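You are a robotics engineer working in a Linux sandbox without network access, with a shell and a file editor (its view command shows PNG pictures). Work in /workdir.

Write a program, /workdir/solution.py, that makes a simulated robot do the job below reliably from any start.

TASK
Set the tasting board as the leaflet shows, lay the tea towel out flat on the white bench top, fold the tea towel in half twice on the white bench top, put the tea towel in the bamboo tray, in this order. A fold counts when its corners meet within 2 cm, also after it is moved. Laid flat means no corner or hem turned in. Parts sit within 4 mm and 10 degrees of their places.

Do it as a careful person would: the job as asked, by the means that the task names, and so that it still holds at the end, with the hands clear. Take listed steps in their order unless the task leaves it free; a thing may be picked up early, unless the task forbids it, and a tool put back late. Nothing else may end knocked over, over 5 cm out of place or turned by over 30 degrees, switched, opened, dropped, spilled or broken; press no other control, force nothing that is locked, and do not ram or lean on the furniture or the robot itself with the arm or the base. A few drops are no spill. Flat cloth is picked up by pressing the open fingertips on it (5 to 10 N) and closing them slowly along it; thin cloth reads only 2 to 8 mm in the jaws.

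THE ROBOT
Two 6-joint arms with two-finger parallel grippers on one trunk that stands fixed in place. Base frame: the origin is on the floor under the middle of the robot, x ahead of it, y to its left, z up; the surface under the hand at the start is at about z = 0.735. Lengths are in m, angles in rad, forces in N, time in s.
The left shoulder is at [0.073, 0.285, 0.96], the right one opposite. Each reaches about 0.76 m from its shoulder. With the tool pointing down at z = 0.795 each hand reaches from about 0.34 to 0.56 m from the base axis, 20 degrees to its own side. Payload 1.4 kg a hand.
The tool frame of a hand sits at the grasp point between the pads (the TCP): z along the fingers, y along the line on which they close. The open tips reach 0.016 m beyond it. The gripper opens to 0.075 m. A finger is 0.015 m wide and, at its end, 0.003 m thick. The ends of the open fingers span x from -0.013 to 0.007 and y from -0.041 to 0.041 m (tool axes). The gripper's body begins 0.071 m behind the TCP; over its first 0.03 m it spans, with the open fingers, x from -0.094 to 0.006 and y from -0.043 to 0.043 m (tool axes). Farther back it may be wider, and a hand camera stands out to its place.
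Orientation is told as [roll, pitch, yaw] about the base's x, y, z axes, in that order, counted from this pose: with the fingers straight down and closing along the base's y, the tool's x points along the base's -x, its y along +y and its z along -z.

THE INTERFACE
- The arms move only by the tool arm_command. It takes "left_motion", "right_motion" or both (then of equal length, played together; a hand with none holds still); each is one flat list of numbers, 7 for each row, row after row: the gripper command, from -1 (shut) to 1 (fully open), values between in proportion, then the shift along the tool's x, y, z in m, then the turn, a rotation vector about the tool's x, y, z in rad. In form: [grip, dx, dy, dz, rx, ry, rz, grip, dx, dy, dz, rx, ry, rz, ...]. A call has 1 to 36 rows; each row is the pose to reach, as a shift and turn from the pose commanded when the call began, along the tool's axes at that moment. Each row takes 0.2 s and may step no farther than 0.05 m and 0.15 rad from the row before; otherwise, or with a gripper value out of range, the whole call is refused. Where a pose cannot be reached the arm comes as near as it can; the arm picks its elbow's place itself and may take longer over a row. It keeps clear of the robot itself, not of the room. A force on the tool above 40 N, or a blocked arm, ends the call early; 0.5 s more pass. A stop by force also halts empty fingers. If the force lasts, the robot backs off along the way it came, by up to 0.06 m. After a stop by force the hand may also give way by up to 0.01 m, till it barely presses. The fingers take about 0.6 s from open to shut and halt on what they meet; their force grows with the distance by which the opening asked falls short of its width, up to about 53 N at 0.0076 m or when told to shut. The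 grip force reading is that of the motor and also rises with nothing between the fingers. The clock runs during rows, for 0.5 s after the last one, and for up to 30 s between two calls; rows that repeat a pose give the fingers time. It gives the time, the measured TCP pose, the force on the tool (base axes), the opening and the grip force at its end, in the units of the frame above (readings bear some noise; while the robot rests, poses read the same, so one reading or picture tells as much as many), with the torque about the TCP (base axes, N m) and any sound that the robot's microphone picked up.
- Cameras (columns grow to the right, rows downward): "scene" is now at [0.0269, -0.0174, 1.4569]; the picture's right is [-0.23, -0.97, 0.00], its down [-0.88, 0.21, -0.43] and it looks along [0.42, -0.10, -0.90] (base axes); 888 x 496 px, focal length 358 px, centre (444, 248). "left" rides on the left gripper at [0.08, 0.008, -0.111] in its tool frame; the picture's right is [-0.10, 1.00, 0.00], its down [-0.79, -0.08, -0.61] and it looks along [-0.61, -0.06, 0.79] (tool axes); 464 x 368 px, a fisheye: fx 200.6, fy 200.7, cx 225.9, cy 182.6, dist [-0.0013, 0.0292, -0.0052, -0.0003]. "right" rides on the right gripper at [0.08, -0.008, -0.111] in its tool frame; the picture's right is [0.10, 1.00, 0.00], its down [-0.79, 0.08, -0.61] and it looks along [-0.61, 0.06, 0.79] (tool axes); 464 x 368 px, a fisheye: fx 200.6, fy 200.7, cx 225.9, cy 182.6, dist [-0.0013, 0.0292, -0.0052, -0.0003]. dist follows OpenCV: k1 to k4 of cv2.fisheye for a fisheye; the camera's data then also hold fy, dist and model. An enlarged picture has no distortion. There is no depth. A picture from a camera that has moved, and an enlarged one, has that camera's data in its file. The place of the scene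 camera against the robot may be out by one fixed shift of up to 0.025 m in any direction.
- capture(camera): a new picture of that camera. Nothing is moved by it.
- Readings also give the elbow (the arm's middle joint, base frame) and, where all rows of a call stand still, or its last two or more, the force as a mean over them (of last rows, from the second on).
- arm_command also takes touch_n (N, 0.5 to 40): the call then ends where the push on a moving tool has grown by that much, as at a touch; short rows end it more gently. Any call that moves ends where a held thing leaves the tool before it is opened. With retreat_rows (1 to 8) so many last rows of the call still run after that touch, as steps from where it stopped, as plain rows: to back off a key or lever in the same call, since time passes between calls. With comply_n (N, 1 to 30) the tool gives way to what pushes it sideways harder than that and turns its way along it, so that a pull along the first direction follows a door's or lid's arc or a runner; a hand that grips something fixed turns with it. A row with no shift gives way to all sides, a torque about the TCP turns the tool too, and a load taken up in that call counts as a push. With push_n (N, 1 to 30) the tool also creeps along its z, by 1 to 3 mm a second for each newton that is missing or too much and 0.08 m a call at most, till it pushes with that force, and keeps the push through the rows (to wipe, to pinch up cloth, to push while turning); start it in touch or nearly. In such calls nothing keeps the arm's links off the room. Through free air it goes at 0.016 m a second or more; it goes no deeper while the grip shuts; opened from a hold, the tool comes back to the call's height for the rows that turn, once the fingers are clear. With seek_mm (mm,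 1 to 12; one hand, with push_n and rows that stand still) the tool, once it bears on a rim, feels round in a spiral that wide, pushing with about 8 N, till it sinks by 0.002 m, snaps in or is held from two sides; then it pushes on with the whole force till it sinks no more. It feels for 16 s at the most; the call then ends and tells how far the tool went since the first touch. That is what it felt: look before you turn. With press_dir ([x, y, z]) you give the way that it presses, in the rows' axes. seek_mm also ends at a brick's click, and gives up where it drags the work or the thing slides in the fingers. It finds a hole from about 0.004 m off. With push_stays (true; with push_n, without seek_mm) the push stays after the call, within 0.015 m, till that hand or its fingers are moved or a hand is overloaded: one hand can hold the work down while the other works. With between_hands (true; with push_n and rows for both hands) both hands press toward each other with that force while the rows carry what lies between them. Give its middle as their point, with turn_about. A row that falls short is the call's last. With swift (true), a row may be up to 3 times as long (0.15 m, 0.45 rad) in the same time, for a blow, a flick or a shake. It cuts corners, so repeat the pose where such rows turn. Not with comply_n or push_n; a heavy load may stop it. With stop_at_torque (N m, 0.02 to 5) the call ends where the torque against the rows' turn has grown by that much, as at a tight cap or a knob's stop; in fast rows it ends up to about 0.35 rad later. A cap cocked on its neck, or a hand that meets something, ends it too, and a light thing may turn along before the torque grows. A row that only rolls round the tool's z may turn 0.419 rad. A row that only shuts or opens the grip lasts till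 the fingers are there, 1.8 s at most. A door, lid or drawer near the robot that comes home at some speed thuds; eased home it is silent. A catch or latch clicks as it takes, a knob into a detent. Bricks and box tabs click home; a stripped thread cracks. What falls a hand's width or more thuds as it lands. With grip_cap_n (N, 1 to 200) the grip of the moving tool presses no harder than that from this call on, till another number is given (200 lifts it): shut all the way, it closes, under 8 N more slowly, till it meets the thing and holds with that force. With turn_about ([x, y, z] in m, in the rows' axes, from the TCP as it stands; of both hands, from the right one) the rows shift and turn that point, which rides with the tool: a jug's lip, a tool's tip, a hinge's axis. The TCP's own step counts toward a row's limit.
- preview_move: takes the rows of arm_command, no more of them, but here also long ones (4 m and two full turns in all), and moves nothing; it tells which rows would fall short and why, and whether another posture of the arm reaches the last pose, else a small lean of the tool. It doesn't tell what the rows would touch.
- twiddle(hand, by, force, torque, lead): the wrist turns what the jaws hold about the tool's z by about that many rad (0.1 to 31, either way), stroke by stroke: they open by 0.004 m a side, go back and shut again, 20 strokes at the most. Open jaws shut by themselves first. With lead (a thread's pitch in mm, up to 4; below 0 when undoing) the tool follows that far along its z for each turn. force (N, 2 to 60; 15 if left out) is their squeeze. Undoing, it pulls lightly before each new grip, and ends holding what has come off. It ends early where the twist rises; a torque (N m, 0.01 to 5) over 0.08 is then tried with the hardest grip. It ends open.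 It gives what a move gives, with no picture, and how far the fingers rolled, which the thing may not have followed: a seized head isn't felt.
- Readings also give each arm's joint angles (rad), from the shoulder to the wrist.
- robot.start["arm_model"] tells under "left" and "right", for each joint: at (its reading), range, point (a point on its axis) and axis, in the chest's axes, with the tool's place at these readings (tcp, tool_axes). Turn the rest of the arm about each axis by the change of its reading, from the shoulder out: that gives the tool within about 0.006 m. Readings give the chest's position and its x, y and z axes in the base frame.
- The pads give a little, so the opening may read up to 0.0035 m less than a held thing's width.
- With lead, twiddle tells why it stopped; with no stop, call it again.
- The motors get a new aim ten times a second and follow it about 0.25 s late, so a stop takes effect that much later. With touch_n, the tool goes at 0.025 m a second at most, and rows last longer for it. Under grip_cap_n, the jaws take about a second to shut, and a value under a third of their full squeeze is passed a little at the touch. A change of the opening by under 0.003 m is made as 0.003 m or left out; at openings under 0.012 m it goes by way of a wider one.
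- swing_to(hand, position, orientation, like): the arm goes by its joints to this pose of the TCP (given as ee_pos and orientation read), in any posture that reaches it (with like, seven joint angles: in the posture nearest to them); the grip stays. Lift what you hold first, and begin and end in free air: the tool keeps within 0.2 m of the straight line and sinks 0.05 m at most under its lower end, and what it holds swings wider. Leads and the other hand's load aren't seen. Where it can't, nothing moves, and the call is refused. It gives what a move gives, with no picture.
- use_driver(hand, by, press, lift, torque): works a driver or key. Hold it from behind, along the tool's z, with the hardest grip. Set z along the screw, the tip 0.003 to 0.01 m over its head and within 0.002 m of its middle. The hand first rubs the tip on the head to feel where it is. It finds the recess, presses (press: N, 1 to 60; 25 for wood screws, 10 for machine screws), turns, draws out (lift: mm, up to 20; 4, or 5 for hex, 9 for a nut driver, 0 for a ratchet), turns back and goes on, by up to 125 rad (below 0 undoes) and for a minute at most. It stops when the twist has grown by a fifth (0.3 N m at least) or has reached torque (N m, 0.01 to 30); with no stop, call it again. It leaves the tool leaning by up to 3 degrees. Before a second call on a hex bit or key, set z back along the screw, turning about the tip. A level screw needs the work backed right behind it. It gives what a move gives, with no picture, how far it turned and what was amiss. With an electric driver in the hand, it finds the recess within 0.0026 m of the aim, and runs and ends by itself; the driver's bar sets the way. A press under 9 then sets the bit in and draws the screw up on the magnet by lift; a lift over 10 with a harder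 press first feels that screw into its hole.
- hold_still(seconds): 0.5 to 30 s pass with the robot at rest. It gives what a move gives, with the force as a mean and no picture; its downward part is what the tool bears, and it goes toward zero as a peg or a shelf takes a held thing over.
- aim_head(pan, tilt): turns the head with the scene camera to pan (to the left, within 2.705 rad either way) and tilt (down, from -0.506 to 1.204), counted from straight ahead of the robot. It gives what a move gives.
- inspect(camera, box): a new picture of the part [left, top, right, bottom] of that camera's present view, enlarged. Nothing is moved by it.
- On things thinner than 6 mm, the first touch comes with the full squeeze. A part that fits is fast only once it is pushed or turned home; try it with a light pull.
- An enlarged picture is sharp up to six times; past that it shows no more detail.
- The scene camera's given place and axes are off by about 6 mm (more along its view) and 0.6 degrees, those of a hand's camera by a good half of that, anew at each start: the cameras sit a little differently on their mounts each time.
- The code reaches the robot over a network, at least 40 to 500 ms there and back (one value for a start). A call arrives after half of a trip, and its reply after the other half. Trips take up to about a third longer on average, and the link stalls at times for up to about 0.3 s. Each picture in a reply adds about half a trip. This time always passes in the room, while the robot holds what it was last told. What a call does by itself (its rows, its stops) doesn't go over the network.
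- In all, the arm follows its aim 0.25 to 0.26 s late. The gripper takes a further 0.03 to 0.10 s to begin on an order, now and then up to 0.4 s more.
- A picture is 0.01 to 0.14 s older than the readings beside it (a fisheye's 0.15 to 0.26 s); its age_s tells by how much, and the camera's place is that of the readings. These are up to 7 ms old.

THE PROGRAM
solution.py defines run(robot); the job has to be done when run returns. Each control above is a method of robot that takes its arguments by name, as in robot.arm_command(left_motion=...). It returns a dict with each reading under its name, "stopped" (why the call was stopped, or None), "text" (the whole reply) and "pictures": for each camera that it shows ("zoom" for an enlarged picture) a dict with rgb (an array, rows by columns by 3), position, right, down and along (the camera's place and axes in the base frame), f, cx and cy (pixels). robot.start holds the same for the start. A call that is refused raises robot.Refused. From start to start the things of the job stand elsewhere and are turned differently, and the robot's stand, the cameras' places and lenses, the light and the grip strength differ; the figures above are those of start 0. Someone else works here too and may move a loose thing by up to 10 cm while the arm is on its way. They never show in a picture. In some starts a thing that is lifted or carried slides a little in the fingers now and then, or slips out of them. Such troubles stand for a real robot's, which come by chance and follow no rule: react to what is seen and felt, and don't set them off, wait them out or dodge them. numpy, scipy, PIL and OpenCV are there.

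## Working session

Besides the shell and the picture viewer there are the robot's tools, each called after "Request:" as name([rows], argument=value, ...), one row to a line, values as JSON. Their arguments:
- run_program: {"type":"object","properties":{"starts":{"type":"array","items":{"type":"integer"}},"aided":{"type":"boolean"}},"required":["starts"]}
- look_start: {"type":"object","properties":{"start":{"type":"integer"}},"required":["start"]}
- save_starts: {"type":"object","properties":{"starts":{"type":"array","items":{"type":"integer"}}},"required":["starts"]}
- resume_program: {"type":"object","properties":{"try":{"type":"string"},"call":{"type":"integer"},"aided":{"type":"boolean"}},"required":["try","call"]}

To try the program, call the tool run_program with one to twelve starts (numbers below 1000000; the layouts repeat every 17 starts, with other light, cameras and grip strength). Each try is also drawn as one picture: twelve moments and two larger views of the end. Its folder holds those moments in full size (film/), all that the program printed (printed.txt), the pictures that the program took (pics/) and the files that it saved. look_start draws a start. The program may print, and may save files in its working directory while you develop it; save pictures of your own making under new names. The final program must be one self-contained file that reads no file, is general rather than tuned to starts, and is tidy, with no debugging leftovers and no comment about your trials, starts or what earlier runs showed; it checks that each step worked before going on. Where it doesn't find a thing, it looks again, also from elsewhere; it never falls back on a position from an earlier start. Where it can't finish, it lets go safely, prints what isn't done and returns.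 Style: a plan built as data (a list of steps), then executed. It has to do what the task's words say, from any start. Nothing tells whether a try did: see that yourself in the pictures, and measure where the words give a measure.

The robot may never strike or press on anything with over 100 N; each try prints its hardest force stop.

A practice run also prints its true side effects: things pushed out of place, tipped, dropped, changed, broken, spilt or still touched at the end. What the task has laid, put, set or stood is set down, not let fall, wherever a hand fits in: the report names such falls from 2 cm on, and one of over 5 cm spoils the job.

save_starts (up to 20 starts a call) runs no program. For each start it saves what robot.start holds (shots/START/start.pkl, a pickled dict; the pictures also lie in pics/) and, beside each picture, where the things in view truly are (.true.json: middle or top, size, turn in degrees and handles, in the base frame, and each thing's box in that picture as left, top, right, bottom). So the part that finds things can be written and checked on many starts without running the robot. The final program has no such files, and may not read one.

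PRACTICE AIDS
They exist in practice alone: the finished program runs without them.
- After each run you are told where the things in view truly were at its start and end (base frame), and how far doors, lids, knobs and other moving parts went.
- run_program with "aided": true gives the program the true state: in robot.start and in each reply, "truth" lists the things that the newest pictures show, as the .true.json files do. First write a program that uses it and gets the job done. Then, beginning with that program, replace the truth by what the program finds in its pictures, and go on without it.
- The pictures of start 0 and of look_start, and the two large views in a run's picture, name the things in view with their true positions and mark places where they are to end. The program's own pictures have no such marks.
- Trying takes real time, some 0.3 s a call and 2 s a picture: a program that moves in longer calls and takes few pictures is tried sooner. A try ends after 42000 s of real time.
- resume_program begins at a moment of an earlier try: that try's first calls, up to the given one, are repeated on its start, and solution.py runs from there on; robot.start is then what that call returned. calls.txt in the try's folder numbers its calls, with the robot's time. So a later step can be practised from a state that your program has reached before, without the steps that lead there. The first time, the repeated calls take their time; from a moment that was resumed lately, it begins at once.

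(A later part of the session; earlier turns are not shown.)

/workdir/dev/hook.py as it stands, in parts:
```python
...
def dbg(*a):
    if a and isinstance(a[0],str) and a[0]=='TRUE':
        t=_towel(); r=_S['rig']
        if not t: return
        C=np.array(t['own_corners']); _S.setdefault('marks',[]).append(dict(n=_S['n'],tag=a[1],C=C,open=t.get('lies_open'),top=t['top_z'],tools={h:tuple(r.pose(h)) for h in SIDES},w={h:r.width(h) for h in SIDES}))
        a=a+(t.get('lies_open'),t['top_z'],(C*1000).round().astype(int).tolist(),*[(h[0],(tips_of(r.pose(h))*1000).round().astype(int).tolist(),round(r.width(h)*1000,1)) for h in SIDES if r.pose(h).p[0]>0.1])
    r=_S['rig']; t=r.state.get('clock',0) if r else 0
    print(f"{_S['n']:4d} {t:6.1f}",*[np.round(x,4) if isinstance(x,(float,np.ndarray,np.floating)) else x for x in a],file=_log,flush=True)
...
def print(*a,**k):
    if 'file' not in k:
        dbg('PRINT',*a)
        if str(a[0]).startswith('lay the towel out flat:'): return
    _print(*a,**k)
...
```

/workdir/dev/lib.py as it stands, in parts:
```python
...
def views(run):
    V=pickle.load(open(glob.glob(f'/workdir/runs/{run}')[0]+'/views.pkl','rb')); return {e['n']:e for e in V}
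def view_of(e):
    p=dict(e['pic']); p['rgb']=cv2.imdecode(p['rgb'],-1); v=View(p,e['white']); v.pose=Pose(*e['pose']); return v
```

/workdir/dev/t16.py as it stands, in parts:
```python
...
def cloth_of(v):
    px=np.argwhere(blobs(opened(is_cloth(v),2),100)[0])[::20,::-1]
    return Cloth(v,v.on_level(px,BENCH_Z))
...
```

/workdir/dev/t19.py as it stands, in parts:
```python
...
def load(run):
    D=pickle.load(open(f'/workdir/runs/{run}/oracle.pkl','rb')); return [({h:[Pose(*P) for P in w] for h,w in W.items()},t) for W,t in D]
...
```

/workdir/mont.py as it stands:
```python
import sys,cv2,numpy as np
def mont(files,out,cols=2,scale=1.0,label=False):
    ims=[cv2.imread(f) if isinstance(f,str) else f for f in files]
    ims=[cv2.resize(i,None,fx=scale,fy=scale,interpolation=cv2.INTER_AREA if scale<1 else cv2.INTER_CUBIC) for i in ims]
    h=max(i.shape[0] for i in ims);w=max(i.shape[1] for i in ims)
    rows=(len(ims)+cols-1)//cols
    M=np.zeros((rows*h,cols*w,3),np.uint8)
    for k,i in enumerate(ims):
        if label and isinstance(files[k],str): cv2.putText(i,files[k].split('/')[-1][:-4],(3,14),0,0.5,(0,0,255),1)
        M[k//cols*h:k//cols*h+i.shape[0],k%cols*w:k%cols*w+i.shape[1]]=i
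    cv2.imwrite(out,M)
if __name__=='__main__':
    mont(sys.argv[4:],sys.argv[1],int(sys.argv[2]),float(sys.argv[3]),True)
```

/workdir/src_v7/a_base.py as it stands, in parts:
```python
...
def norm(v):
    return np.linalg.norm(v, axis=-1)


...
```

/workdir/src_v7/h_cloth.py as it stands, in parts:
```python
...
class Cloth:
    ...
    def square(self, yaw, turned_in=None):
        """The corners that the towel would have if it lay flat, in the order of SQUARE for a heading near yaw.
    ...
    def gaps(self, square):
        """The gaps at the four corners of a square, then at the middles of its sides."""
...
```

```bash
cd /workdir/dev; cat lib.py; python3 -c "
import pickle
W=pickle.load(open('/workdir/runs/037_start208/views.pkl','rb'))
for e in W[-1:]:
    print([t for t in e['truth'] if t['name']=='tea towel'])
"; ls; cat mockbot.py
```

```text
import glob as _g
def dbg(*a): print('   #',*[np.round(x,4) if isinstance(x,(float,np.ndarray,np.floating)) else x for x in a])
for _f in sorted(_g.glob('/workdir/src/*.py')):
    exec(compile(open(_f).read(),_f,'exec'))
import pickle,sys,glob
sys.path.insert(0,'/workdir')
from mont import mont
np.set_printoptions(precision=4,suppress=True,linewidth=170)
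def bgr(v): return np.clip(v.rgb[...,::-1]*200,0,255).astype(np.uint8).copy()
def dots(im,uv,c=(0,0,255),r=1):
    for p in np.asarray(uv).reshape(-1,2):
        if np.all(np.abs(p)<5000): cv2.circle(im,(int(round(p[0]*16)),int(round(p[1]*16))),int(r*16),c,-1,cv2.LINE_AA,4)
    return im
def tr(e,name): return [t for t in e['truth'] if t['name']==name and 'centre' in t]
def views(run):
    V=pickle.load(open(glob.glob(f'/workdir/runs/{run}')[0]+'/views.pkl','rb')); return {e['n']:e for e in V}
def view_of(e):
    p=dict(e['pic']); p['rgb']=cv2.imdecode(p['rgb'],-1); v=View(p,e['white']); v.pose=Pose(*e['pose']); return v
[{'name': 'tea towel', 'centre': [0.414, 0.33, 0.743], 'corners': [[0.494, 0.266, 0.755], [0.485, 0.411, 0.746], [0.34, 0.403, 0.75], [0.347, 0.255, 0.743]], 'top_z': 0.756, 'own_corners': [[0.347, 0.259, 0.749], [0.355, 0.254, 0.743], [0.347, 0.255, 0.743], [0.343, 0.263, 0.741]], 'lies_open': 0.27}]
__pycache__
big.py
brief.sh
brief2.sh
build.py
cams.py
chain.py
chain2.py
chain3.py
collect1.py
corn.py
d7.pkl
ed.py
fitk.py
hook.py
k0.py
layouts.py
lib.py
mock.py
mock4.py
mock6.py
mockbot.py
nips.py
pin.pkl
pin.py
raw.py
rig0.py
rr.py
seq.py
show.py
t1.py
t10.py
t11.py
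t12.py
t13.py
t14.py
t15.py
t16.py
t17.py
t18.py
t19.py
t2.py
t20.py
t21.py
t22.py
t23.py
t24.py
t25.py
t26.py
t27.py
t28.py
t29.py
t3.py
t30.py
t31.py
t32.py
t33.py
t34.py
t35.py
t4.py
t40.py
t41.py
t42.py
t43.py
t44.py
t45.py
t46.py
t47.py
t5.py
t6.py
t7.py
t8.py
t9.py
tops.py
variants.py
variants4.py
variants6.py
x1.py
x2.py
x3.py
x4.py
x5.py
x6.py
x7.py
class Robot:
    class Refused(Exception): pass
    def __init__(s,st):
        s.start={k:v for k,v in st.items() if k!='pictures'}; s.st=dict(s.start); s.worst=9; s.rows=0; s.gap=1; s.room=None; s.clear=1
        s.P={h:Rig(s).reading(h) for h in SIDES}
    def preview_move(s,**k): return dict(text='')
    def hold_still(s,**k): return dict(s.st,stopped=None,text='')
    def arm_command(s,**k):
        rows={}; where=[f.name for f in __import__('traceback').extract_stack() if f.name not in('move','play','call','_c','arm_command','trial','<module>','push_on','haul')][-2:]
        for h in SIDES:
            if h+'_motion' not in k: continue
            R=np.reshape(k[h+'_motion'],(-1,7)); assert len(R)<=36; P0=s.P[h]; last=P0; rows[h]=[]
            for r in R:
                P=P0@Pose(r[1:4],rot(r[4:])); m=3 if k.get('swift') else 1; assert norm(P.p-last.p)<0.0501*m and norm(rotvec(last.R.T@P.R))<0.1501*m; last=P; A=P; P=P.shifted(UP*max(BENCH_Z+0.001-tips_of(P)[2],0)); rows[h].append(A)
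                w=min(slack(h,P),body_gap(h,A)/0.015)
                if w<s.worst: s.worst=w; s.swhere=(h[0],P.p.round(2).tolist(),*where)
                if s.room:
                    B=hand_balls(max((r[0]+1)/2*.075,0.002)); g=s.room.gap(P,B)
                    if g<s.clear: s.clear=g; s.where=(h[0],P.p.round(2).tolist(),int(np.argmin([Room([b]).gap(P,B) for b in s.room.blocks])),*where)
            s.P[h]=A; s.st[h+'_ee_pos']=P.p; s.st[h+'_orientation']=Rotation.from_matrix(P.R@TOOL_DOWN).as_euler('xyz'); s.st[h+'_gripper_width']=max((r[0]+1)/2*.075,0.006)
            s.st[h+"_contact_force"]=[0,0,0]; s.st[h+'_joint angles']=np.insert(joints_for(h,P),2,0)
        s.rows+=len(R)
        if k.get('swift') and 0: h='left'; print('swift',[round(float(norm(b.p-a.p)),3) for a,b in zip(rows[h],rows[h][1:])],[round(float(P.R[2,2]),2) for P in rows[h]])
        for i in range(0,len(R),2):
            g=arms_gap({h:rows[h][i] if h in rows else s.P[h] for h in SIDES},hand_balls(0.02))
            if g<s.gap: s.gap=g; s.gwhere=where+[np.round([rows[h][i].p if h in rows else s.P[h].p for h in SIDES],2).tolist(),[round((rows[h][i] if h in rows else s.P[h]).R[2,2],2) for h in SIDES]]
        return dict(s.st,stopped=None,text='')
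def synth(poly):
    mid=np.mean(poly,0); pic=dict(position=[*mid,1.5],right=[0,-1,0],down=[-1,0,0],along=[0,0,-1],f=900,cx=300,cy=300,rgb=np.full((600,600,3),200,np.uint8))
    v=View(pic,np.full(3,200.)); cv2.fillPoly(pic['rgb'],[np.round(v.project(lifted(poly,BENCH_Z))).astype(np.int32)],(70,140,138)); return Cloth(View(pic,np.full(3,200.)),lifted(poly,BENCH_Z))
def setup(s):
    st=pickle.load(open(f'/workdir/shots/{s}/start.pkl','rb')); rb=Robot(st); job=Job(rb)
    T={t['name']:t for t in json.load(open(glob.glob(f'/workdir/shots/{s}/pics/*scene*.true.json')[0]))['things']}
    b=T['white bench top']; job.bench=upright(b['top'],np.radians(b['yaw']+90)); b=T['tasting board']; job.board=upright(at(b['centre'],BOARD_Z),np.radians(b['yaw']))
    job.tray=upright(at(job.bench([-0.16,0.335,0]),BENCH_Z),job.bench.yaw); job.placed={x.name:x.place for x in SEATS}
    job.leaflet=find_leaflet(View(st['pictures']['scene']),job.bench,job.board) if s!=14 else None; job.sighted=set(SIDES); job.survey=job.park; job.hand_view=lambda h:None
    rb.room=Room(job.blocks(tray_open=True)); return rb,job
lib.sight_cloth=lambda *a:None
def trial(name,rb,f,*a):
    rb.worst,rb.gap,rb.clear,rb.rows=9,1,1,0; t=time.time()
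    try: f(*a); r=''
    except Trouble as x: r=str(x)
    bad=[f'slack {rb.worst:.2f} {rb.swhere}']*int(rb.worst<-0.1) if rb.worst<9 else []
    if rb.clear<0.002: bad.append(f'clear {rb.clear*1e3:.0f} {rb.where}')
    if rb.gap<0: bad.append(f'gap {rb.gap*1e3:.0f} {rb.gwhere}')
    print(name+('['+' '.join(bad+[r]).replace("'",'')+']' if bad or r else ''),end=' ')
_hang=lib.hang_up
def _h(job,c,p):
    t,a=_hang(job,c,p); return t,0.25
lib.hang_up=_h
```

```bash
cd /workdir/runs; for r in 037_start2*; do if grep -q "STEP fold the towel in half$" $r/dbg.txt; then echo $r; sed -n '/STEP fold the towel in half$/,/STEP turn the towel len/p' $r/dbg.txt | grep "TRUE \(pressed\|shut\|hung\|laid\|out\)\|STOP\|PRINT" | cut -c1-230 | head -9; fi; done; grep -n "" 037_start208/calls.txt | awk -F'[ :]+' '{print}' | grep -n " 63[0-9]\.[0-9]" | cut -c1-150; head -3 037_start217/calls.txt | cut -c1-200; grep "FOLDED 1\|crease pinches" 037_start217/dbg.txt | cut -c1-200
```

```text
037_start205
 932 1448.0 TRUE pressed 0.99 0.743 [[593, -187, 736], [305, -222, 736], [275, 72, 739], [563, 103, 736]] ('l', [426, 69, 738], 42.4) ('r', [457, -209, 737], 42.8)
 934 1453.3 TRUE shut 0.89 0.751 [[573, -192, 736], [316, -217, 736], [292, 78, 739], [547, 100, 736]] ('l', [426, 70, 738], 2.4) ('r', [455, -210, 737], 2.0)
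 940 1459.8 TRUE hung [0, 0] 0.1 0.902 [[454, -204, 757], [445, -206, 755], [413, 88, 758], [432, 87, 758]] ('l', [423, 67, 892], 2.4) ('r', [456, -207, 893], 2.0)
 943 1467.7 TRUE laid [[0.73, -0.04, -0.69], [0.74, 0.08, -0.67]] 0.51 0.747 [[540, -210, 738], [537, -214, 738], [524, 82, 736], [524, 83, 737]] ('l', [391, 55, 747], 2.4) ('r', [415, -222, 743], 2.0)
 946 1472.6 TRUE out 0.51 0.746 [[540, -210, 738], [537, -214, 739], [524, 81, 736], [524, 83, 738]] ('l', [350, 51, 759], 12.0) ('r', [374, -226, 756], 12.4)
 947 1474.8 PRINT fold_once  0.51 [3 5] t=3998
037_start208
 539  539.4 TRUE pressed 0.98 0.745 [[580, 159, 737], [290, 146, 737], [290, -141, 738], [583, -126, 736]] ('l', [437, 143, 737], 42.3) ('r', [438, -132, 739], 42.2)
 541  545.9 TRUE shut 0.89 0.759 [[564, 161, 737], [304, 150, 738], [304, -140, 738], [563, -131, 736]] ('l', [439, 143, 737], 2.2) ('r', [440, -132, 738], 2.2)
 547  551.5 TRUE hung [0, 0] 0.1 0.905 [[425, 158, 757], [416, 151, 762], [419, -135, 758], [434, -130, 758]] ('l', [436, 142, 894], 2.2) ('r', [438, -132, 893], 2.2)
 550  558.3 TRUE laid [[0.7, 0.13, -0.7], [0.71, -0.13, -0.7]] 0.52 0.753 [[539, 160, 737], [533, 157, 736], [535, -133, 736], [535, -127, 738]] ('l', [413, 147, 739], 2.2) ('r', [413, -128, 738], 2.0)
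 553  562.2 TRUE out 0.53 0.749 [[539, 160, 737], [533, 157, 736], [535, -133, 736], [535, -127, 738]] ('l', [371, 147, 749], 12.2) ('r', [374, -126, 750], 11.6)
 554  564.0 PRINT fold_once  0.53 [6 7] t=1289
037_start214
 745  946.9 TRUE pressed 0.98 0.745 [[549, 239, 737], [571, -50, 736], [282, -75, 736], [261, 216, 736]] ('l', [421, 231, 738], 43.1) ('r', [444, -46, 739], 42.8)
 747  952.5 TRUE shut 0.86 0.76 [[535, 233, 739], [544, -58, 736], [301, -77, 736], [281, 219, 736]] ('l', [423, 231, 738], 2.5) ('r', [442, -44, 739], 2.5)
 753  958.6 TRUE hung [0, 0] 0.09 0.907 [[429, 221, 761], [433, -62, 766], [400, -71, 773], [412, 219, 759]] ('l', [424, 231, 895], 2.5) ('r', [441, -46, 895], 2.5)
 756  965.9 TRUE laid [[0.62, 0.49, -0.62], [0.73, -0.01, -0.68]] 0.5 0.754 [[520, 204, 737], [486, -86, 736], [473, -96, 738], [520, 196, 738]] ('l', [401, 221, 745], 2.3) ('r', [392, -54, 737], 2.5)
 759  970.5 TRUE out 0.51 0.757 [[521, 184, 738], [449, -98, 736], [435, -107, 738], [520, 177, 738]] ('l', [364, 221, 758], 12.2) ('r', [352, -54, 749], 11.8)
 760  972.1 PRINT fold_once  0.48 [ 8 18] t=2810
037_start217
 601  846.2 TRUE pressed 0.95 0.75 [[316, 97, 739], [349, -191, 736], [614, -191, 736], [609, 101, 743]] ('l', [470, 104, 738], 42.9) ('r', [473, -179, 739], 42.8)
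 603  851.1 TRUE shut 0.85 0.751 [[336, 100, 740], [368, -191, 736], [597, -194, 736], [596, 99, 742]] ('l', [470, 104, 737], 2.3) ('r', [472, -180, 739], 2.5)
 609  857.7 TRUE hung [0, 0] 0.08 0.901 [[471, 103, 755], [473, -190, 759], [472, -191, 754], [489, 98, 761]] ('l', [467, 103, 892], 2.3) ('r', [473, -178, 893], 2.5)
 612  865.5 TRUE laid [[0.75, 0.01, -0.67], [0.74, -0.13, -0.66]] 0.51 0.747 [[573, 100, 736], [562, -192, 736], [563, -196, 737], [569, 98, 745]] ('l', [430, 103, 752], 2.3) ('r', [429, -174, 749], 2.3)
 615  870.3 TRUE out 0.52 0.745 [[573, 100, 736], [562, -192, 736], [564, -195, 737], [571, 97, 745]] ('l', [388, 106, 759], 11.6) ('r', [388, -176, 758], 12.0)
 616  872.3 PRINT fold_once  0.52 [ 4 10] t=2252
610:610:610 636.9 s arm_command
611:611:611 636.9 s capture
612:612:612 637.1 s inspect
613:613:613 637.5 s inspect
614:614:614 637.7 s preview_move
1 1.2 s aim_head
2 6.2 s arm_command
3 6.4 s capture
 573  803.4 crease pinches ('right', [0.472, -0.179], [0.0, 0.0, -1.0], 1.59, 0.84) ('left', [0.468, 0.104], [0.0, -0.12, -0.99], -1.56, 0.86)
 620  879.9 FOLDED 1 [0.299 0.151 0.302 0.151] [0.155 0.302 0.155 0.302] [0.003 0.001 0.005 0.004] 0.5364
 637  915.6 FOLDED 1 [0.298 0.144 0.306 0.146] [0.148 0.308 0.148 0.308] [0.002 0.001 0.007 0.003] 0.52
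 640  915.6 FOLDED 1 [0.298 0.144 0.306 0.146] [0.148 0.308 0.148 0.308] [0.002 0.001 0.006 0.003] 0.5199
 659  955.9 FOLDED 1 [0.299 0.148 0.304 0.146] [0.15  0.305 0.15  0.305] [0.002 0.001 0.006 0.003] 0.524
 659  955.9 crease pinches ('right', [0.454, -0.101], [-0.01, 0.72, -0.7], 1.59, 0.61) ('left', [0.452, 0.016], [0.01, -0.58, -0.81], -1.55, 0.74)
```

```bash
cd /workdir/dev; cat t47.py; cat rr.py; cd ../runs; for r in 037_start2*; do echo $r $(grep -c "LAY" $r/dbg.txt) rounds; grep "GAPS" $r/dbg.txt | cut -c13-120; done
```

```text
from t16 import *
import rr
for run in sys.argv[1:]:
    M=pickle.load(open(f'/workdir/runs/{run}/marks.pkl','rb')); K={c['n']:c for c in pickle.load(open(f'/workdir/runs/{run}/calls.pkl','rb'))}
    for i,m in enumerate(M):
        if m['tag']!='down' or M[i+1]['tag']!='opened' or m['open']<0.7: continue
        o=M[i+1]; pr=[x for x in M[:i] if x['tag']=='pressed'][-1]; la=[x for x in M[:i] if x['tag']=='laid'][-1]
        kd=K[max(k for k in K if k<=m['n'])]; ko=K[max(k for k in K if k<=o['n'])]; s=''
        for h in SIDES:
            T=Pose(*m['tools'][h]); O=Pose(*o['tools'][h]); out=unit((O.p-T.p)[:2]); sg=np.sign(T.R[:2,1]@out)
            if abs(out[0])<0.93: break
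            d=norm(m['C'][:,:2]-T.p[:2]); near=d.argmin(); far=min((near+1)%4,(near+3)%4,key=lambda k:abs(m['C'][k,1]-T.p[1]))
            s+=f" |{h[0]} outer up {np.degrees(sg*T.R[2,1]):4.1f} {np.degrees(sg*O.R[2,1]):4.1f} z {tips_of(T)[2]*1e3-735:3.1f} {tips_of(O)[2]*1e3-735:3.1f} F {kd['st'][h+'_contact_force'][2]:4.1f} {ko['st'][h+'_contact_force'][2]:4.1f} near {(o['C'][near]-m['C'][near])[:2]@out*1e3:3.0f} far {(o['C'][far]-m['C'][far])[:2]@out*1e3:3.0f} len {norm(o['C'][near]-o['C'][far])*1e3:3.0f}"
        else: print(run[-3:],m['n'],o['open'],s)
import pickle,sys,glob,re,numpy as np
def rounds(run):
    M=pickle.load(open(run+'/marks.pkl','rb')); L=open(run+'/dbg.txt').read().splitlines()
    lays=[(int(l.split()[0]),l.split()[3],l.split()[4]) for l in L if ' LAY ' in l]
    out=[]
    for i,(n,act,ins) in enumerate(lays):
        n1=lays[i+1][0] if i+1<len(lays) else 10**6
        before=[m for m in M if m['tag']=='look' and m['n']<=n][-1]
        ms=[m for m in M if n<m['n']<=n1]; after=next((m for m in ms if m['tag']=='look'),None)
        if after: ms=[m for m in ms if m['n']<=after['n']]
        g={}
        for m in ms: g.setdefault(m['tag'],m)
        err=[l.split(':',1)[1].strip()[:30] for l in L if ' PRINT lay the' in l and n<int(l.split()[0])<=(after['n'] if after else n1)]
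        out.append(dict(n=n,act=act,ins=ins,before=before,after=after,g=g,err=err))
    return out
def tips(t):
    p,R=t; return p+R@[0.0065*np.clip(-4*R[2,0],-1,1),0,0.016]
if __name__=='__main__':
  for run in sys.argv[1:]:
    print('==',run)
    for r in rounds('/workdir/runs/'+run):
        g=r['g']; s=''
        if 'pressed' in g:
            m=g['pressed']; ids=[]
            for h in('left','right'):
                p,R=m['tools'][h]; t=tips((p,R)); w=m['w'][h]; F=[t+R[:,1]*w/2,t-R[:,1]*w/2]
                d=np.array([[np.linalg.norm((f-c)[:2]) for c in m['C']] for f in F]).min(0); k=d.argmin(); ids.append(k)
                s+=f" {h[0]}:c{k}@{d[k]*1e3:3.0f} ln{np.arccos(-R[2,2]):.1f}"
            s+=' adj' if (ids[0]-ids[1])%2 else ' dia' if ids[0]!=ids[1] else ' same'
        if 'shut' in g: s+=' w %.1f %.1f'%tuple(g['shut']['w'][h]*1e3 for h in('left','right'))
        if 'hung' in g: m=g['hung']; s+=' ap %.0f'%(1e3*np.linalg.norm(tips(m['tools']['left'])-tips(m['tools']['right'])))
        print(f"{r['n']:5d} {r['act'][:4]}{'H' if r['ins']!='0.011' else ' '} {r['before']['open']}->{r['after']['open'] if r['after'] else None}",s,*r['err'])
037_start204 23 rounds
GAPS lay_out 6/6 31/11 16/9 7/8 0/0 21/0 0/0 0/0 0.9207
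GAPS turn_over 21/17 56/5 54/7 5/6 3/0 63/0 0/0 0/0 0.7889
GAPS lay_out 20/18 2/1 9/7 11/4 0/0 1/0 0/0 0/0 0.9738
GAPS None 24/18 11/12 22/10 4/3 0/0 2/0 0/0 0/0 0.9751
GAPS lay_out 6/4 13/12 7/5 8/3 0/0 0/0 0/0 0/0 0.9878
GAPS None 6/5 14/11 7/6 11/4 0/0 1/0 0/0 1/0 0.9873
GAPS None 10/7 14/11 6/6 28/3 0/0 0/0 0/0 7/0 0.9663
GAPS None 8/7 15/11 6/6 22/1 0/0 0/0 0/0 6/0 0.9721
GAPS None 11/7 14/11 5/6 33/4 0/0 0/0 0/0 8/0 0.9614
037_start205 29 rounds
GAPS lay_out 40/17 44/19 10/8 15/3 7/0 0/0 0/0 32/0 0.8508
GAPS turn_over 16/14 88/2 79/9 3/3 1/0 91/0 1/0 0/0 0.6991
GAPS lay_out 18/11 6/7 10/7 2/4 0/0 0/0 0/0 21/0 0.9673
GAPS turn_over 4/4 57/1 69/3 8/3 0/0 71/0 0/0 0/0 0.781
GAPS lay_out 4/5 31/29 7/3 3/3 0/0 3/0 0/0 2/0 0.9926
GAPS turn_over 28/29 39/2 42/1 2/2 0/0 44/0 0/0 0/0 0.8603
GAPS lay_out 30/24 3/5 3/5 0/2 0/0 0/0 0/0 0/0 1.0064
GAPS turn_over 2/2 22/14 40/2 4/4 0/0 38/0 0/0 0/0 0.9001
GAPS lay_out 0/3 12/14 4/4 6/6 0/0 0/0 0/0 0/0 1.0181
GAPS turn_over 15/14 39/2 43/1 3/3 0/0 44/0 0/0 0/0 0.8625
GAPS lay_out 0/2 3/6 3/5 1/3 0/0 0/0 0/0 0/0 1.0325
GAPS lay_out 12/3 7/5 7/4 17/16 0/0 0/0 0/0 0/0 0.9903
GAPS turn_over 4/3 33/2 45/4 6/3 0/0 46/0 0/0 0/0 0.8553
GAPS lay_out 9/3 8/7 19/18 1/2 0/0 0/0 0/0 5/0 0.9903
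037_start206 24 rounds
GAPS lay_out 23/11 8/4 53/12 14/7 1/0 17/0 57/0 0/0 0.8012
GAPS lay_out 12/6 3/2 42/17 18/10 0/0 7/0 27/0 0/0 0.8808
GAPS turn_over 3/1 53/3 61/11 33/26 0/0 61/0 3/0 0/0 0.7853
GAPS lay_out 12/7 9/1 11/3 54/24 0/0 0/0 13/0 11/0 0.8937
GAPS turn_over 2/3 79/7 72/13 6/2 0/0 73/0 0/0 0/0 0.7578
GAPS lay_out 7/5 6/4 24/18 1/2 0/0 2/0 0/0 0/0 0.9943
GAPS None 11/5 4/4 26/17 0/2 0/0 2/0 0/0 9/0 0.9781
GAPS None 12/5 4/4 26/17 1/2 0/0 2/0 0/0 8/0 0.9759
GAPS None 13/4 4/4 19/20 0/2 0/0 3/0 0/0 8/0 0.9732
GAPS None 16/5 4/4 26/17 2/2 0/0 2/0 0/0 10/0 0.9676
GAPS None 20/6 4/4 25/18 2/2 0/0 2/0 0/0 10/0 0.9666
037_start207 16 rounds
037_start208 2 rounds
GAPS lay_out 1/2 4/5 5/3 4/5 0/0 3/0 0/0 0/0 1.0105
037_start210 32 rounds
GAPS lay_out 5/2 5/7 46/28 5/4 1/0 2/0 1/0 0/0 0.9541
GAPS turn_over 1/2 47/1 44/2 22/14 2/0 46/0 1/0 0/0 0.8294
GAPS lay_out 1/3 16/18 5/6 15/7 0/0 1/0 0/0 2/0 0.9889
GAPS turn_over 5/5 48/1 47/8 4/4 1/0 52/0 0/0 0/0 0.8344
GAPS lay_out 17/15 11/6 89/28 16/11 0/0 14/0 1/0 0/0 0.859
037_start211 39 rounds
GAPS lay_out 36/24 37/4 4/3 4/3 0/0 23/0 0/0 0/0 0.9229
GAPS turn_over 0/2 42/2 43/3 2/3 0/0 44/0 0/0 0/0 0.8657
GAPS lay_out 0/2 22/18 1/1 16/14 0/0 0/0 0/0 0/0 1.0051
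GAPS turn_over 33/28 38/1 43/1 0/1 0/0 42/0 0/0 0/0 0.8559
GAPS None 64/20 0/1 0/1 47/1 0/0 0/0 0/0 44/0 0.8494
GAPS lay_out 69/18 7/7 8/6 41/2 0/0 2/0 0/0 43/0 0.8402
GAPS lay_out 35/25 6/5 10/8 1/3 0/0 2/0 0/0 2/0 0.9815
GAPS turn_over 4/4 69/7 59/3 3/2 0/0 75/0 0/0 0/0 0.7683
GAPS lay_out 10/6 31/30 2/3 16/5 0/0 0/0 0/0 25/0 0.9352
GAPS turn_over 35/29 58/6 74/5 1/2 0/0 73/0 0/0 0/0 0.752
GAPS lay_out 31/28 5/6 9/9 0/3 0/0 0/0 0/0 0/0 1.0024
GAPS turn_over 2/3 42/1 44/3 5/3 0/0 46/0 0/0 0/0 0.8652
GAPS lay_out 0/3 6/8 2/4 14/4 0/0 1/0 0/0 15/0 0.9704
GAPS turn_over 32/27 81/3 58/2 1/2 4/0 74/0 0/0 0/0 0.7485
GAPS lay_out 39/25 3/5 21/14 2/2 0/0 1/0 0/0 3/0 0.9687
GAPS turn_over 1/2 44/3 41/2 12/9 0/0 43/0 0/0 0/0 0.8649
GAPS lay_out 2/2 73/19 22/6 12/4 0/0 34/0 2/0 0/0 0.8643
GAPS lay_out 4/4 32/14 2/1 6/5 0/0 0/0 0/0 0/0 0.9835
GAPS turn_over 34/29 44/1 46/3 1/1 0/0 47/0 0/0 0/0 0.8369
GAPS lay_out 35/12 3/5 6/4 19/10 0/0 0/0 0/0 21/0 0.9284
GAPS turn_over 2/3 69/1 78/1 3/2 0/0 73/0 0/0 0/0 0.7657
GAPS lay_out 0/3 38/24 21/4 0/3 0/0 16/0 0/0 1/0 0.9525
GAPS turn_over 27/22 59/1 80/4 2/3 0/0 77/0 0/0 0/0 0.7545
GAPS lay_out 24/15 0/1 1/2 49/2 0/0 1/0 0/0 31/0 0.9004
GAPS turn_over 0/2 101/2 90/1 3/2 0/0 105/0 0/0 0/0 0.6671
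GAPS lay_out 4/4 23/23 2/2 12/4 0/0 0/0 0/0 5/0 0.9871
GAPS turn_over 24/22 57/1 46/3 2/2 0/0 60/0 0/0 0/0 0.8084
GAPS lay_out 22/21 4/4 2/3 22/10 0/0 0/0 0/0 8/0 0.9821
GAPS turn_over 3/3 57/6 46/4 1/2 0/0 58/0 0/0 0/0 0.817
GAPS lay_out 16/3 21/23 0/1 18/3 0/0 0/0 0/0 26/0 0.9388
GAPS turn_over 21/22 82/1 75/2 1/2 0/0 82/0 0/0 0/0 0.7343
037_start213 23 rounds
GAPS lay_out 3/1 1/2 2/3 26/19 0/0 0/0 5/0 1/0 0.984
GAPS turn_over 2/3 38/1 43/2 0/2 0/0 42/0 1/0 0/0 0.8699
GAPS None 53/6 0/1 0/3 46/3 0/0 0/0 0/0 45/0 0.8511
GAPS None 53/5 0/1 1/3 43/3 0/0 0/0 0/0 45/0 0.8521
GAPS turn_over 3/2 38/3 56/2 22/24 0/0 48/0 0/0 0/0 0.8406
GAPS lay_out 1/2 0/2 4/3 21/24 0/0 0/0 0/0 0/0 1.0131
GAPS turn_over 2/2 41/2 40/2 2/2 0/0 42/0 0/0 0/0 0.8709
GAPS None 47/2 1/3 0/2 42/2 0/0 1/0 0/0 41/0 0.8683
GAPS turn_over 3/4 40/1 39/2 2/5 0/0 42/0 0/0 0/0 0.8732
GAPS lay_out 2/3 0/3 3/5 11/14 0/0 0/0 0/0 0/0 1.0195
GAPS turn_over 1/2 41/2 40/2 3/3 0/0 42/0 0/0 0/0 0.8707
GAPS lay_out 0/2 3/6 7/10 0/3 0/0 0/0 0/0 0/0 1.0277
GAPS turn_over 4/4 40/1 42/3 2/4 0/0 42/0 0/0 0/0 0.8746
GAPS lay_out 2/3 0/3 3/3 47/26 0/0 0/0 0/0 5/0 0.9759
GAPS turn_over 0/2 69/1 52/9 2/3 0/0 72/0 0/0 0/0 0.7733
037_start214 35 rounds
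GAPS None 45/9 63/25 26/24 16/7 14/0 14/0 0/0 0/0 0.8343
GAPS lay_out 9/6 31/6 44/25 36/15 0/0 0/0 10/0 0/0 0.9049
GAPS turn_over 8/5 39/4 58/15 9/3 4/0 47/0 1/0 0/0 0.8271
GAPS lay_out 1/1 0/2 5/7 2/3 0/0 0/0 0/0 1/0 1.0246
GAPS lay_out 25/3 6/4 5/6 2/4 0/0 0/0 0/0 12/0 0.9548
GAPS turn_over 2/2 55/2 58/1 4/5 0/0 63/0 0/0 0/0 0.8017
GAPS lay_out 40/3 6/7 4/7 9/9 0/0 0/0 0/0 13/0 0.9557
GAPS turn_over 4/5 47/2 71/1 1/3 0/0 63/0 0/0 0/0 0.8009
GAPS lay_out 3/4 2/3 3/4 13/5 0/0 0/0 0/0 17/0 0.9738
GAPS turn_over 6/6 53/6 72/0 5/4 0/0 68/0 0/0 0/0 0.7927
GAPS lay_out 47/4 2/4 0/1 42/4 0/0 0/0 0/0 44/0 0.8687
GAPS turn_over 3/3 88/1 86/2 3/4 0/0 97/0 0/0 0/0 0.6979
GAPS lay_out 0/3 17/23 0/1 12/5 0/0 0/0 0/0 0/0 1.0083
GAPS turn_over 21/22 42/1 38/1 3/3 0/0 47/0 0/0 0/0 0.8609
GAPS lay_out 39/13 1/4 0/2 15/8 0/0 1/0 0/0 39/0 0.9027
GAPS lay_out 1/2 15/20 0/1 1/4 0/0 0/0 0/0 0/0 1.0322
GAPS turn_over 20/20 41/2 38/3 1/2 0/0 42/0 0/0 0/0 0.8658
GAPS lay_out 21/16 0/3 0/0 12/5 0/0 1/0 0/0 23/0 0.962
GAPS turn_over 2/2 57/3 77/13 6/5 0/0 73/0 0/0 0/0 0.7751
GAPS lay_out 4/5 15/19 0/1 33/10 0/0 0/0 0/0 9/0 0.9797
GAPS lay_out 2/3 12/19 0/1 7/4 0/0 1/0 0/0 0/0 1.0193
037_start216 24 rounds
GAPS lay_out 19/12 4/3 7/6 3/3 0/0 2/0 0/0 2/0 0.991
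GAPS turn_over 2/4 42/3 43/4 6/6 0/0 41/0 0/0 0/0 0.8719
GAPS lay_out 12/2 9/10 0/2 3/6 0/0 0/0 0/0 17/0 0.9736
GAPS turn_over 13/11 58/1 70/1 1/2 0/0 72/0 0/0 0/0 0.7718
GAPS lay_out 22/9 0/2 3/4 14/3 0/0 1/0 0/0 22/0 0.9539
GAPS lay_out 16/8 2/3 2/3 2/2 0/0 0/0 0/0 0/0 1.0031
GAPS turn_over 3/4 35/7 43/2 2/3 0/0 43/0 0/0 0/0 0.8706
GAPS lay_out 13/4 3/3 0/1 12/9 0/0 0/0 0/0 16/0 0.9634
GAPS None 34/5 5/4 0/1 16/7 0/0 0/0 0/0 30/0 0.9172
GAPS None 57/8 5/3 0/1 19/7 0/0 0/0 0/0 37/0 0.8832
GAPS None 81/13 3/3 1/1 18/7 0/0 0/0 0/0 41/0 0.8535
GAPS lay_out 2/3 31/18 19/13 12/7 0/0 0/0 0/0 0/0 0.978
GAPS turn_over 20/10 57/2 71/19 2/2 0/0 58/0 0/0 0/0 0.7972
GAPS lay_out 27/5 16/6 61/3 10/8 0/0 35/0 1/0 0/0 0.8547
GAPS lay_out 21/5 7/8 1/1 4/3 0/0 2/0 0/0 1/0 0.9885
GAPS turn_over 6/6 38/2 43/2 2/3 0/0 45/0 0/0 0/0 0.868
GAPS None 5/6 44/2 42/2 2/2 0/0 46/0 0/0 0/0 0.8593
037_start217 7 rounds
GAPS lay_out 36/8 82/29 0/2 5/3 22/0 15/0 1/0 1/0 0.8384
GAPS lay_out 3/4 16/18 3/2 0/2 0/0 0/0 0/0 0/0 1.0158
GAPS turn_over 3/2 42/3 39/10 5/4 0/0 47/0 2/0 0/0 0.8515
GAPS lay_out 3/5 3/6 6/6 13/5 0/0 0/0 0/0 0/0 1.0208
GAPS turn_over 0/4 39/2 36/2 4/4 0/0 41/0 0/0 0/0 0.8847
GAPS lay_out 8/3 4/6 0/3 1/6 0/0 0/0 0/0 12/0 1.0011
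037_start220 39 rounds
GAPS lay_out 3/4 15/5 42/8 32/20 2/0 16/0 0/0 0/0 0.9236
GAPS turn_over 2/3 37/2 41/2 0/1 0/0 43/0 0/0 0/0 0.8752
GAPS lay_out 17/11 1/3 10/12 45/3 0/0 0/0 0/0 37/0 0.8982
GAPS turn_over 2/2 79/1 93/0 28/17 0/0 86/0 0/0 0/0 0.7061
GAPS lay_out 0/2 6/10 3/6 23/26 0/0 0/0 0/0 0/0 1.0184
GAPS turn_over 8/9 40/1 38/4 4/5 0/0 42/0 0/0 0/0 0.8816
GAPS lay_out 10/10 2/3 17/18 3/6 0/0 0/0 0/0 23/0 0.9789
GAPS turn_over 2/2 72/1 69/1 21/18 0/0 74/0 0/0 0/0 0.764
GAPS lay_out 0/2 4/8 1/4 21/23 0/0 0/0 0/0 0/0 1.0234
GAPS turn_over 8/8 38/2 41/1 1/2 0/0 41/0 0/0 0/0 0.8835
GAPS lay_out 14/16 0/3 17/19 14/10 0/0 0/0 0/0 0/0 1.0097
GAPS turn_over 2/2 39/2 55/4 21/22 0/0 42/0 0/0 0/0 0.8514
GAPS lay_out 13/5 5/7 0/2 26/20 0/0 0/0 0/0 26/0 0.9503
GAPS turn_over 5/6 74/3 80/3 3/2 0/0 76/0 0/0 0/0 0.7605
GAPS lay_out 12/3 1/1 20/23 14/3 0/0 0/0 0/0 29/0 0.9477
GAPS turn_over 2/3 72/1 71/1 22/22 0/0 72/0 0/0 0/0 0.7667
GAPS lay_out 2/4 8/11 2/2 22/17 0/0 0/0 0/0 20/0 0.972
GAPS turn_over 7/8 73/1 77/1 4/3 0/0 76/0 0/0 0/0 0.7639
GAPS None 10/3 1/1 20/21 12/4 0/0 0/0 0/0 27/0 0.9512
GAPS turn_over 1/2 94/4 84/2 22/22 0/0 96/0 0/0 0/0 0.6945
GAPS lay_out 17/3 6/8 2/1 21/22 0/0 0/0 0/0 29/0 0.9507
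GAPS turn_over 8/8 72/2 86/2 3/3 0/0 80/0 0/0 0/0 0.7478
GAPS lay_out 11/4 1/1 13/18 59/6 0/0 0/0 0/0 42/0 0.8797
GAPS lay_out 4/3 8/8 0/1 38/21 0/0 0/0 0/0 10/0 0.9672
GAPS None 6/3 8/8 0/2 29/11 0/0 0/0 0/0 13/0 0.9674
GAPS turn_over 6/7 74/1 56/4 5/4 0/0 77/0 0/0 0/0 0.772
GAPS lay_out 14/4 4/5 2/5 1/2 0/0 0/0 0/0 22/0 0.9628
GAPS turn_over 2/2 68/1 77/2 3/7 0/0 76/0 0/0 0/0 0.765
GAPS lay_out 0/2 7/10 2/3 12/16 0/0 0/0 0/0 1/0 1.0193
GAPS turn_over 6/7 44/2 39/1 2/2 0/0 46/0 0/0 0/0 0.8673
GAPS lay_out 14/3 4/6 7/10 1/3 0/0 0/0 0/0 20/0 0.9653
GAPS turn_over 3/3 72/1 74/1 9/11 0/0 77/0 0/0 0/0 0.7629
GAPS lay_out 9/6 8/10 3/4 13/10 0/0 0/0 0/0 21/0 0.9656
GAPS None 15/5 7/10 3/4 20/10 0/0 0/0 0/0 31/0 0.9418
```

```bash
cd /workdir/dev; cat t16.py | head -30; cat > t48.py <<'E'
from t16 import *
import re
for run in sys.argv[1:]:
    W=views(run); L=[l for l in open(f'/workdir/runs/{run}/dbg.txt') if ' GAPS ' in l]; out=[]
    for l in L:
        n=int(l.split()[0]); last=l.split()[3]; g=[tuple(map(int,x.split('/'))) for x in l.split()[4:12]]
        if last=='None' or max(c for s,c in g[:4])<9: continue
        e=W[n]; c=cloth_of(view_of(e)); sq=c.square(0,1 if last=='turn_over' else None); G=c.gaps(sq)
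        C=np.array([t for t in e['truth'] if t['name']=='tea towel'][0]['own_corners'])
        s=[]
        for k in range(4):
            if G[k].cut>0.009 and G[k].size<0.036:
                p=C[norm(C[:,:2]-sq[k]).argmin()]; s.append(f"{k}:{G[k].size*1e3:.0f}/{G[k].cut*1e3:.0f} d{norm(p[:2]-sq[k])*1e3:.0f} z{p[2]*1e3-736:.0f}")
        if s: out.append(f"{n}{last[0]}["+' '.join(s)+']')
    print(run[-3:],*out)
E
python3 t48.py 037_start204 037_start205 037_start206 037_start210 037_start211 037_start213 037_start214 037_start216 037_start217 037_start220
```

```text
from lib import *
def cloth_of(v):
    px=np.argwhere(blobs(opened(is_cloth(v),2),100)[0])[::20,::-1]
    return Cloth(v,v.on_level(px,BENCH_Z))
def draw(c,C=None,label='',size=380,view=None):
    im=np.clip(c.chart.draw(view,view.rgb)[...,::-1]*250,0,255).astype(np.uint8); n=im.shape[0]; k=size/n
    im=np.ascontiguousarray(cv2.resize(im,(size,size),interpolation=cv2.INTER_AREA if k<1 else cv2.INTER_LINEAR).transpose(1,0,2)[::-1,::-1])
    px=lambda p:(size-1-c.chart.cells(p)*k)[...,::-1]
    for q in c.corners():
        u=px(q.point).astype(int); col=(0,0,255) if q.trust>0.4 else (255,0,0)
        cv2.circle(im,tuple(u.tolist()),2,col,-1)
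        if q.trust>0.08: cv2.putText(im,f'{q.trust*100:.0f}',(int(u[0])+4,int(u[1])-4),0,.45,col,1)
    if C is not None:
        for i,u in enumerate(px(np.array(C)).astype(int)): cv2.putText(im,'abcd'[i],(int(u[0])-4,int(u[1])+4),0,.5,(0,200,255),2)
    cv2.putText(im,label,(3,14),0,.45,(0,0,0),1); return im,px
def towel_truth(e):
    t=[x for x in e['truth'] or [] if x['name']=='tea towel' and 'own_corners' in x]; return t[0] if t else None
if __name__=='__main__':
    ims=[]
    for run in ['010_start2','010_start5','010_start16']:
        V=views(run); L=[int(l.split()[0]) for l in open(f'/workdir/runs/{run}/dbg.txt') if 'TRUE look' in l]
        for k in L[:2]:
            v=view_of(V[k]); ims.append(draw(cloth_of(v),towel_truth(V[k])['own_corners'],f'{run} {k}',310,v)[0])
    for d in sorted(glob.glob('/workdir/runs/008_*')):
        L=pickle.load(open(d+'/log.pkl','rb')); w=L and View(L[0]['pic']).white
        for e in L[1:]:
            if e['cam']!='scene' and 'zoom' not in e['cam']: continue
            v=View(e['pic'],w)
            if is_cloth(v).mean()>0.15 and not is_cloth(v)[:,0].any():
                ims.append(draw(cloth_of(v),towel_truth(e)['own_corners'],d[-7:],310,v)[0]); break
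204 892l[1:31/11 d45 z0] 927t[0:21/17 d26 z16] 1005l[0:20/18 d26 z17] 1089l[1:13/12 d28 z17]
205 543t[0:16/14 d21 z0] 586l[0:19/11 d33 z0] 660l[1:31/29 d56 z0] 695t[0:29/29 d24 z11] 740l[0:30/24 d37 z16] 775t[1:22/14 d63 z20] 815l[1:12/14 d32 z9] 850t[0:15/14 d24 z7] 1532l[3:17/16 d15 z12] 1608l[2:19/18 d31 z0]
206 722l[0:24/12 d27 z0] 761l[3:18/10 d19 z0] 799t[3:32/26 d51 z25] 1026l[2:24/18 d20 z0]
210 1134t[3:22/14 d18 z0] 1173l[1:16/18 d6 z0] 1328l[0:16/16 d23 z11 3:17/11 d8 z16]
211 458l[0:36/24 d72 z0] 532l[1:22/18 d37 z24 3:17/15 d28 z0] 567t[0:33/26 d42 z0] 683l[0:35/25 d70 z0] 757l[1:31/31 d43 z17] 792t[0:35/30 d45 z0] 831l[0:31/28 d38 z0 2:9/9 d17 z15] 940t[0:32/28 d46 z0] 1018l[2:21/14 d27 z14] 1053t[3:12/9 d17 z0] 1284l[1:32/13 d38 z8] 1319t[0:34/28 d59 z0] 1358l[0:35/12 d65 z7 3:19/10 d16 z3] 1467t[0:27/21 d52 z0] 1506l[0:23/15 d50 z2] 1580l[1:23/23 d45 z12] 1615t[0:24/22 d46 z0] 1654l[0:22/21 d46 z0 3:22/10 d23 z0] 1728l[1:21/23 d42 z11] 1763t[0:21/22 d45 z0]
213 503l[3:26/19 d27 z0] 644t[3:21/24 d29 z1] 683l[3:21/24 d29 z0] 827l[3:11/13 d9 z0] 901l[2:7/11 d21 z11]
214 637l[3:35/15 d47 z0] 1367l[1:17/23 d40 z0] 1411t[0:22/22 d15 z15] 1578l[1:15/20 d38 z0] 1613t[0:20/21 d13 z7] 1652l[0:21/15 d16 z14] 1729l[1:15/19 d42 z0 3:33/10 d21 z0] 1771l[1:12/18 d33 z0]
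216 474l[0:20/12 d27 z4] 551l[1:9/10 d20 z5] 586t[0:13/10 d19 z5] 637l[0:22/9 d28 z3] 753l[3:12/9 d21 z0] 933l[1:31/17 d35 z0 2:19/16 d13 z3] 968t[0:20/9 d21 z10]
217 421l[1:16/18 d32 z0]
220 345l[3:32/20 d51 z0] 419l[0:17/12 d12 z17 2:10/12 d32 z24] 454t[3:28/18 d50 z0] 493l[1:6/10 d13 z0 3:23/26 d43 z0] 574l[0:10/9 d5 z15 2:17/18 d49 z18] 609t[3:21/18 d37 z0] 648l[3:21/23 d41 z0] 722l[0:14/17 d7 z19 2:17/20 d44 z15 3:13/10 d20 z0] 757t[3:21/22 d39 z0] 796l[3:26/20 d43 z2] 870l[2:20/23 d44 z16] 905t[3:22/22 d38 z0] 944l[1:8/11 d16 z0 3:22/18 d40 z2] 1059t[3:22/22 d37 z0] 1098l[3:21/23 d40 z2] 1172l[2:13/17 d36 z20] 1507l[1:7/9 d16 z2 3:13/16 d12 z0] 1581l[2:7/10 d22 z6] 1616t[3:10/11 d10 z11] 1655l[1:8/10 d17 z2 3:13/10 d20 z2]
```

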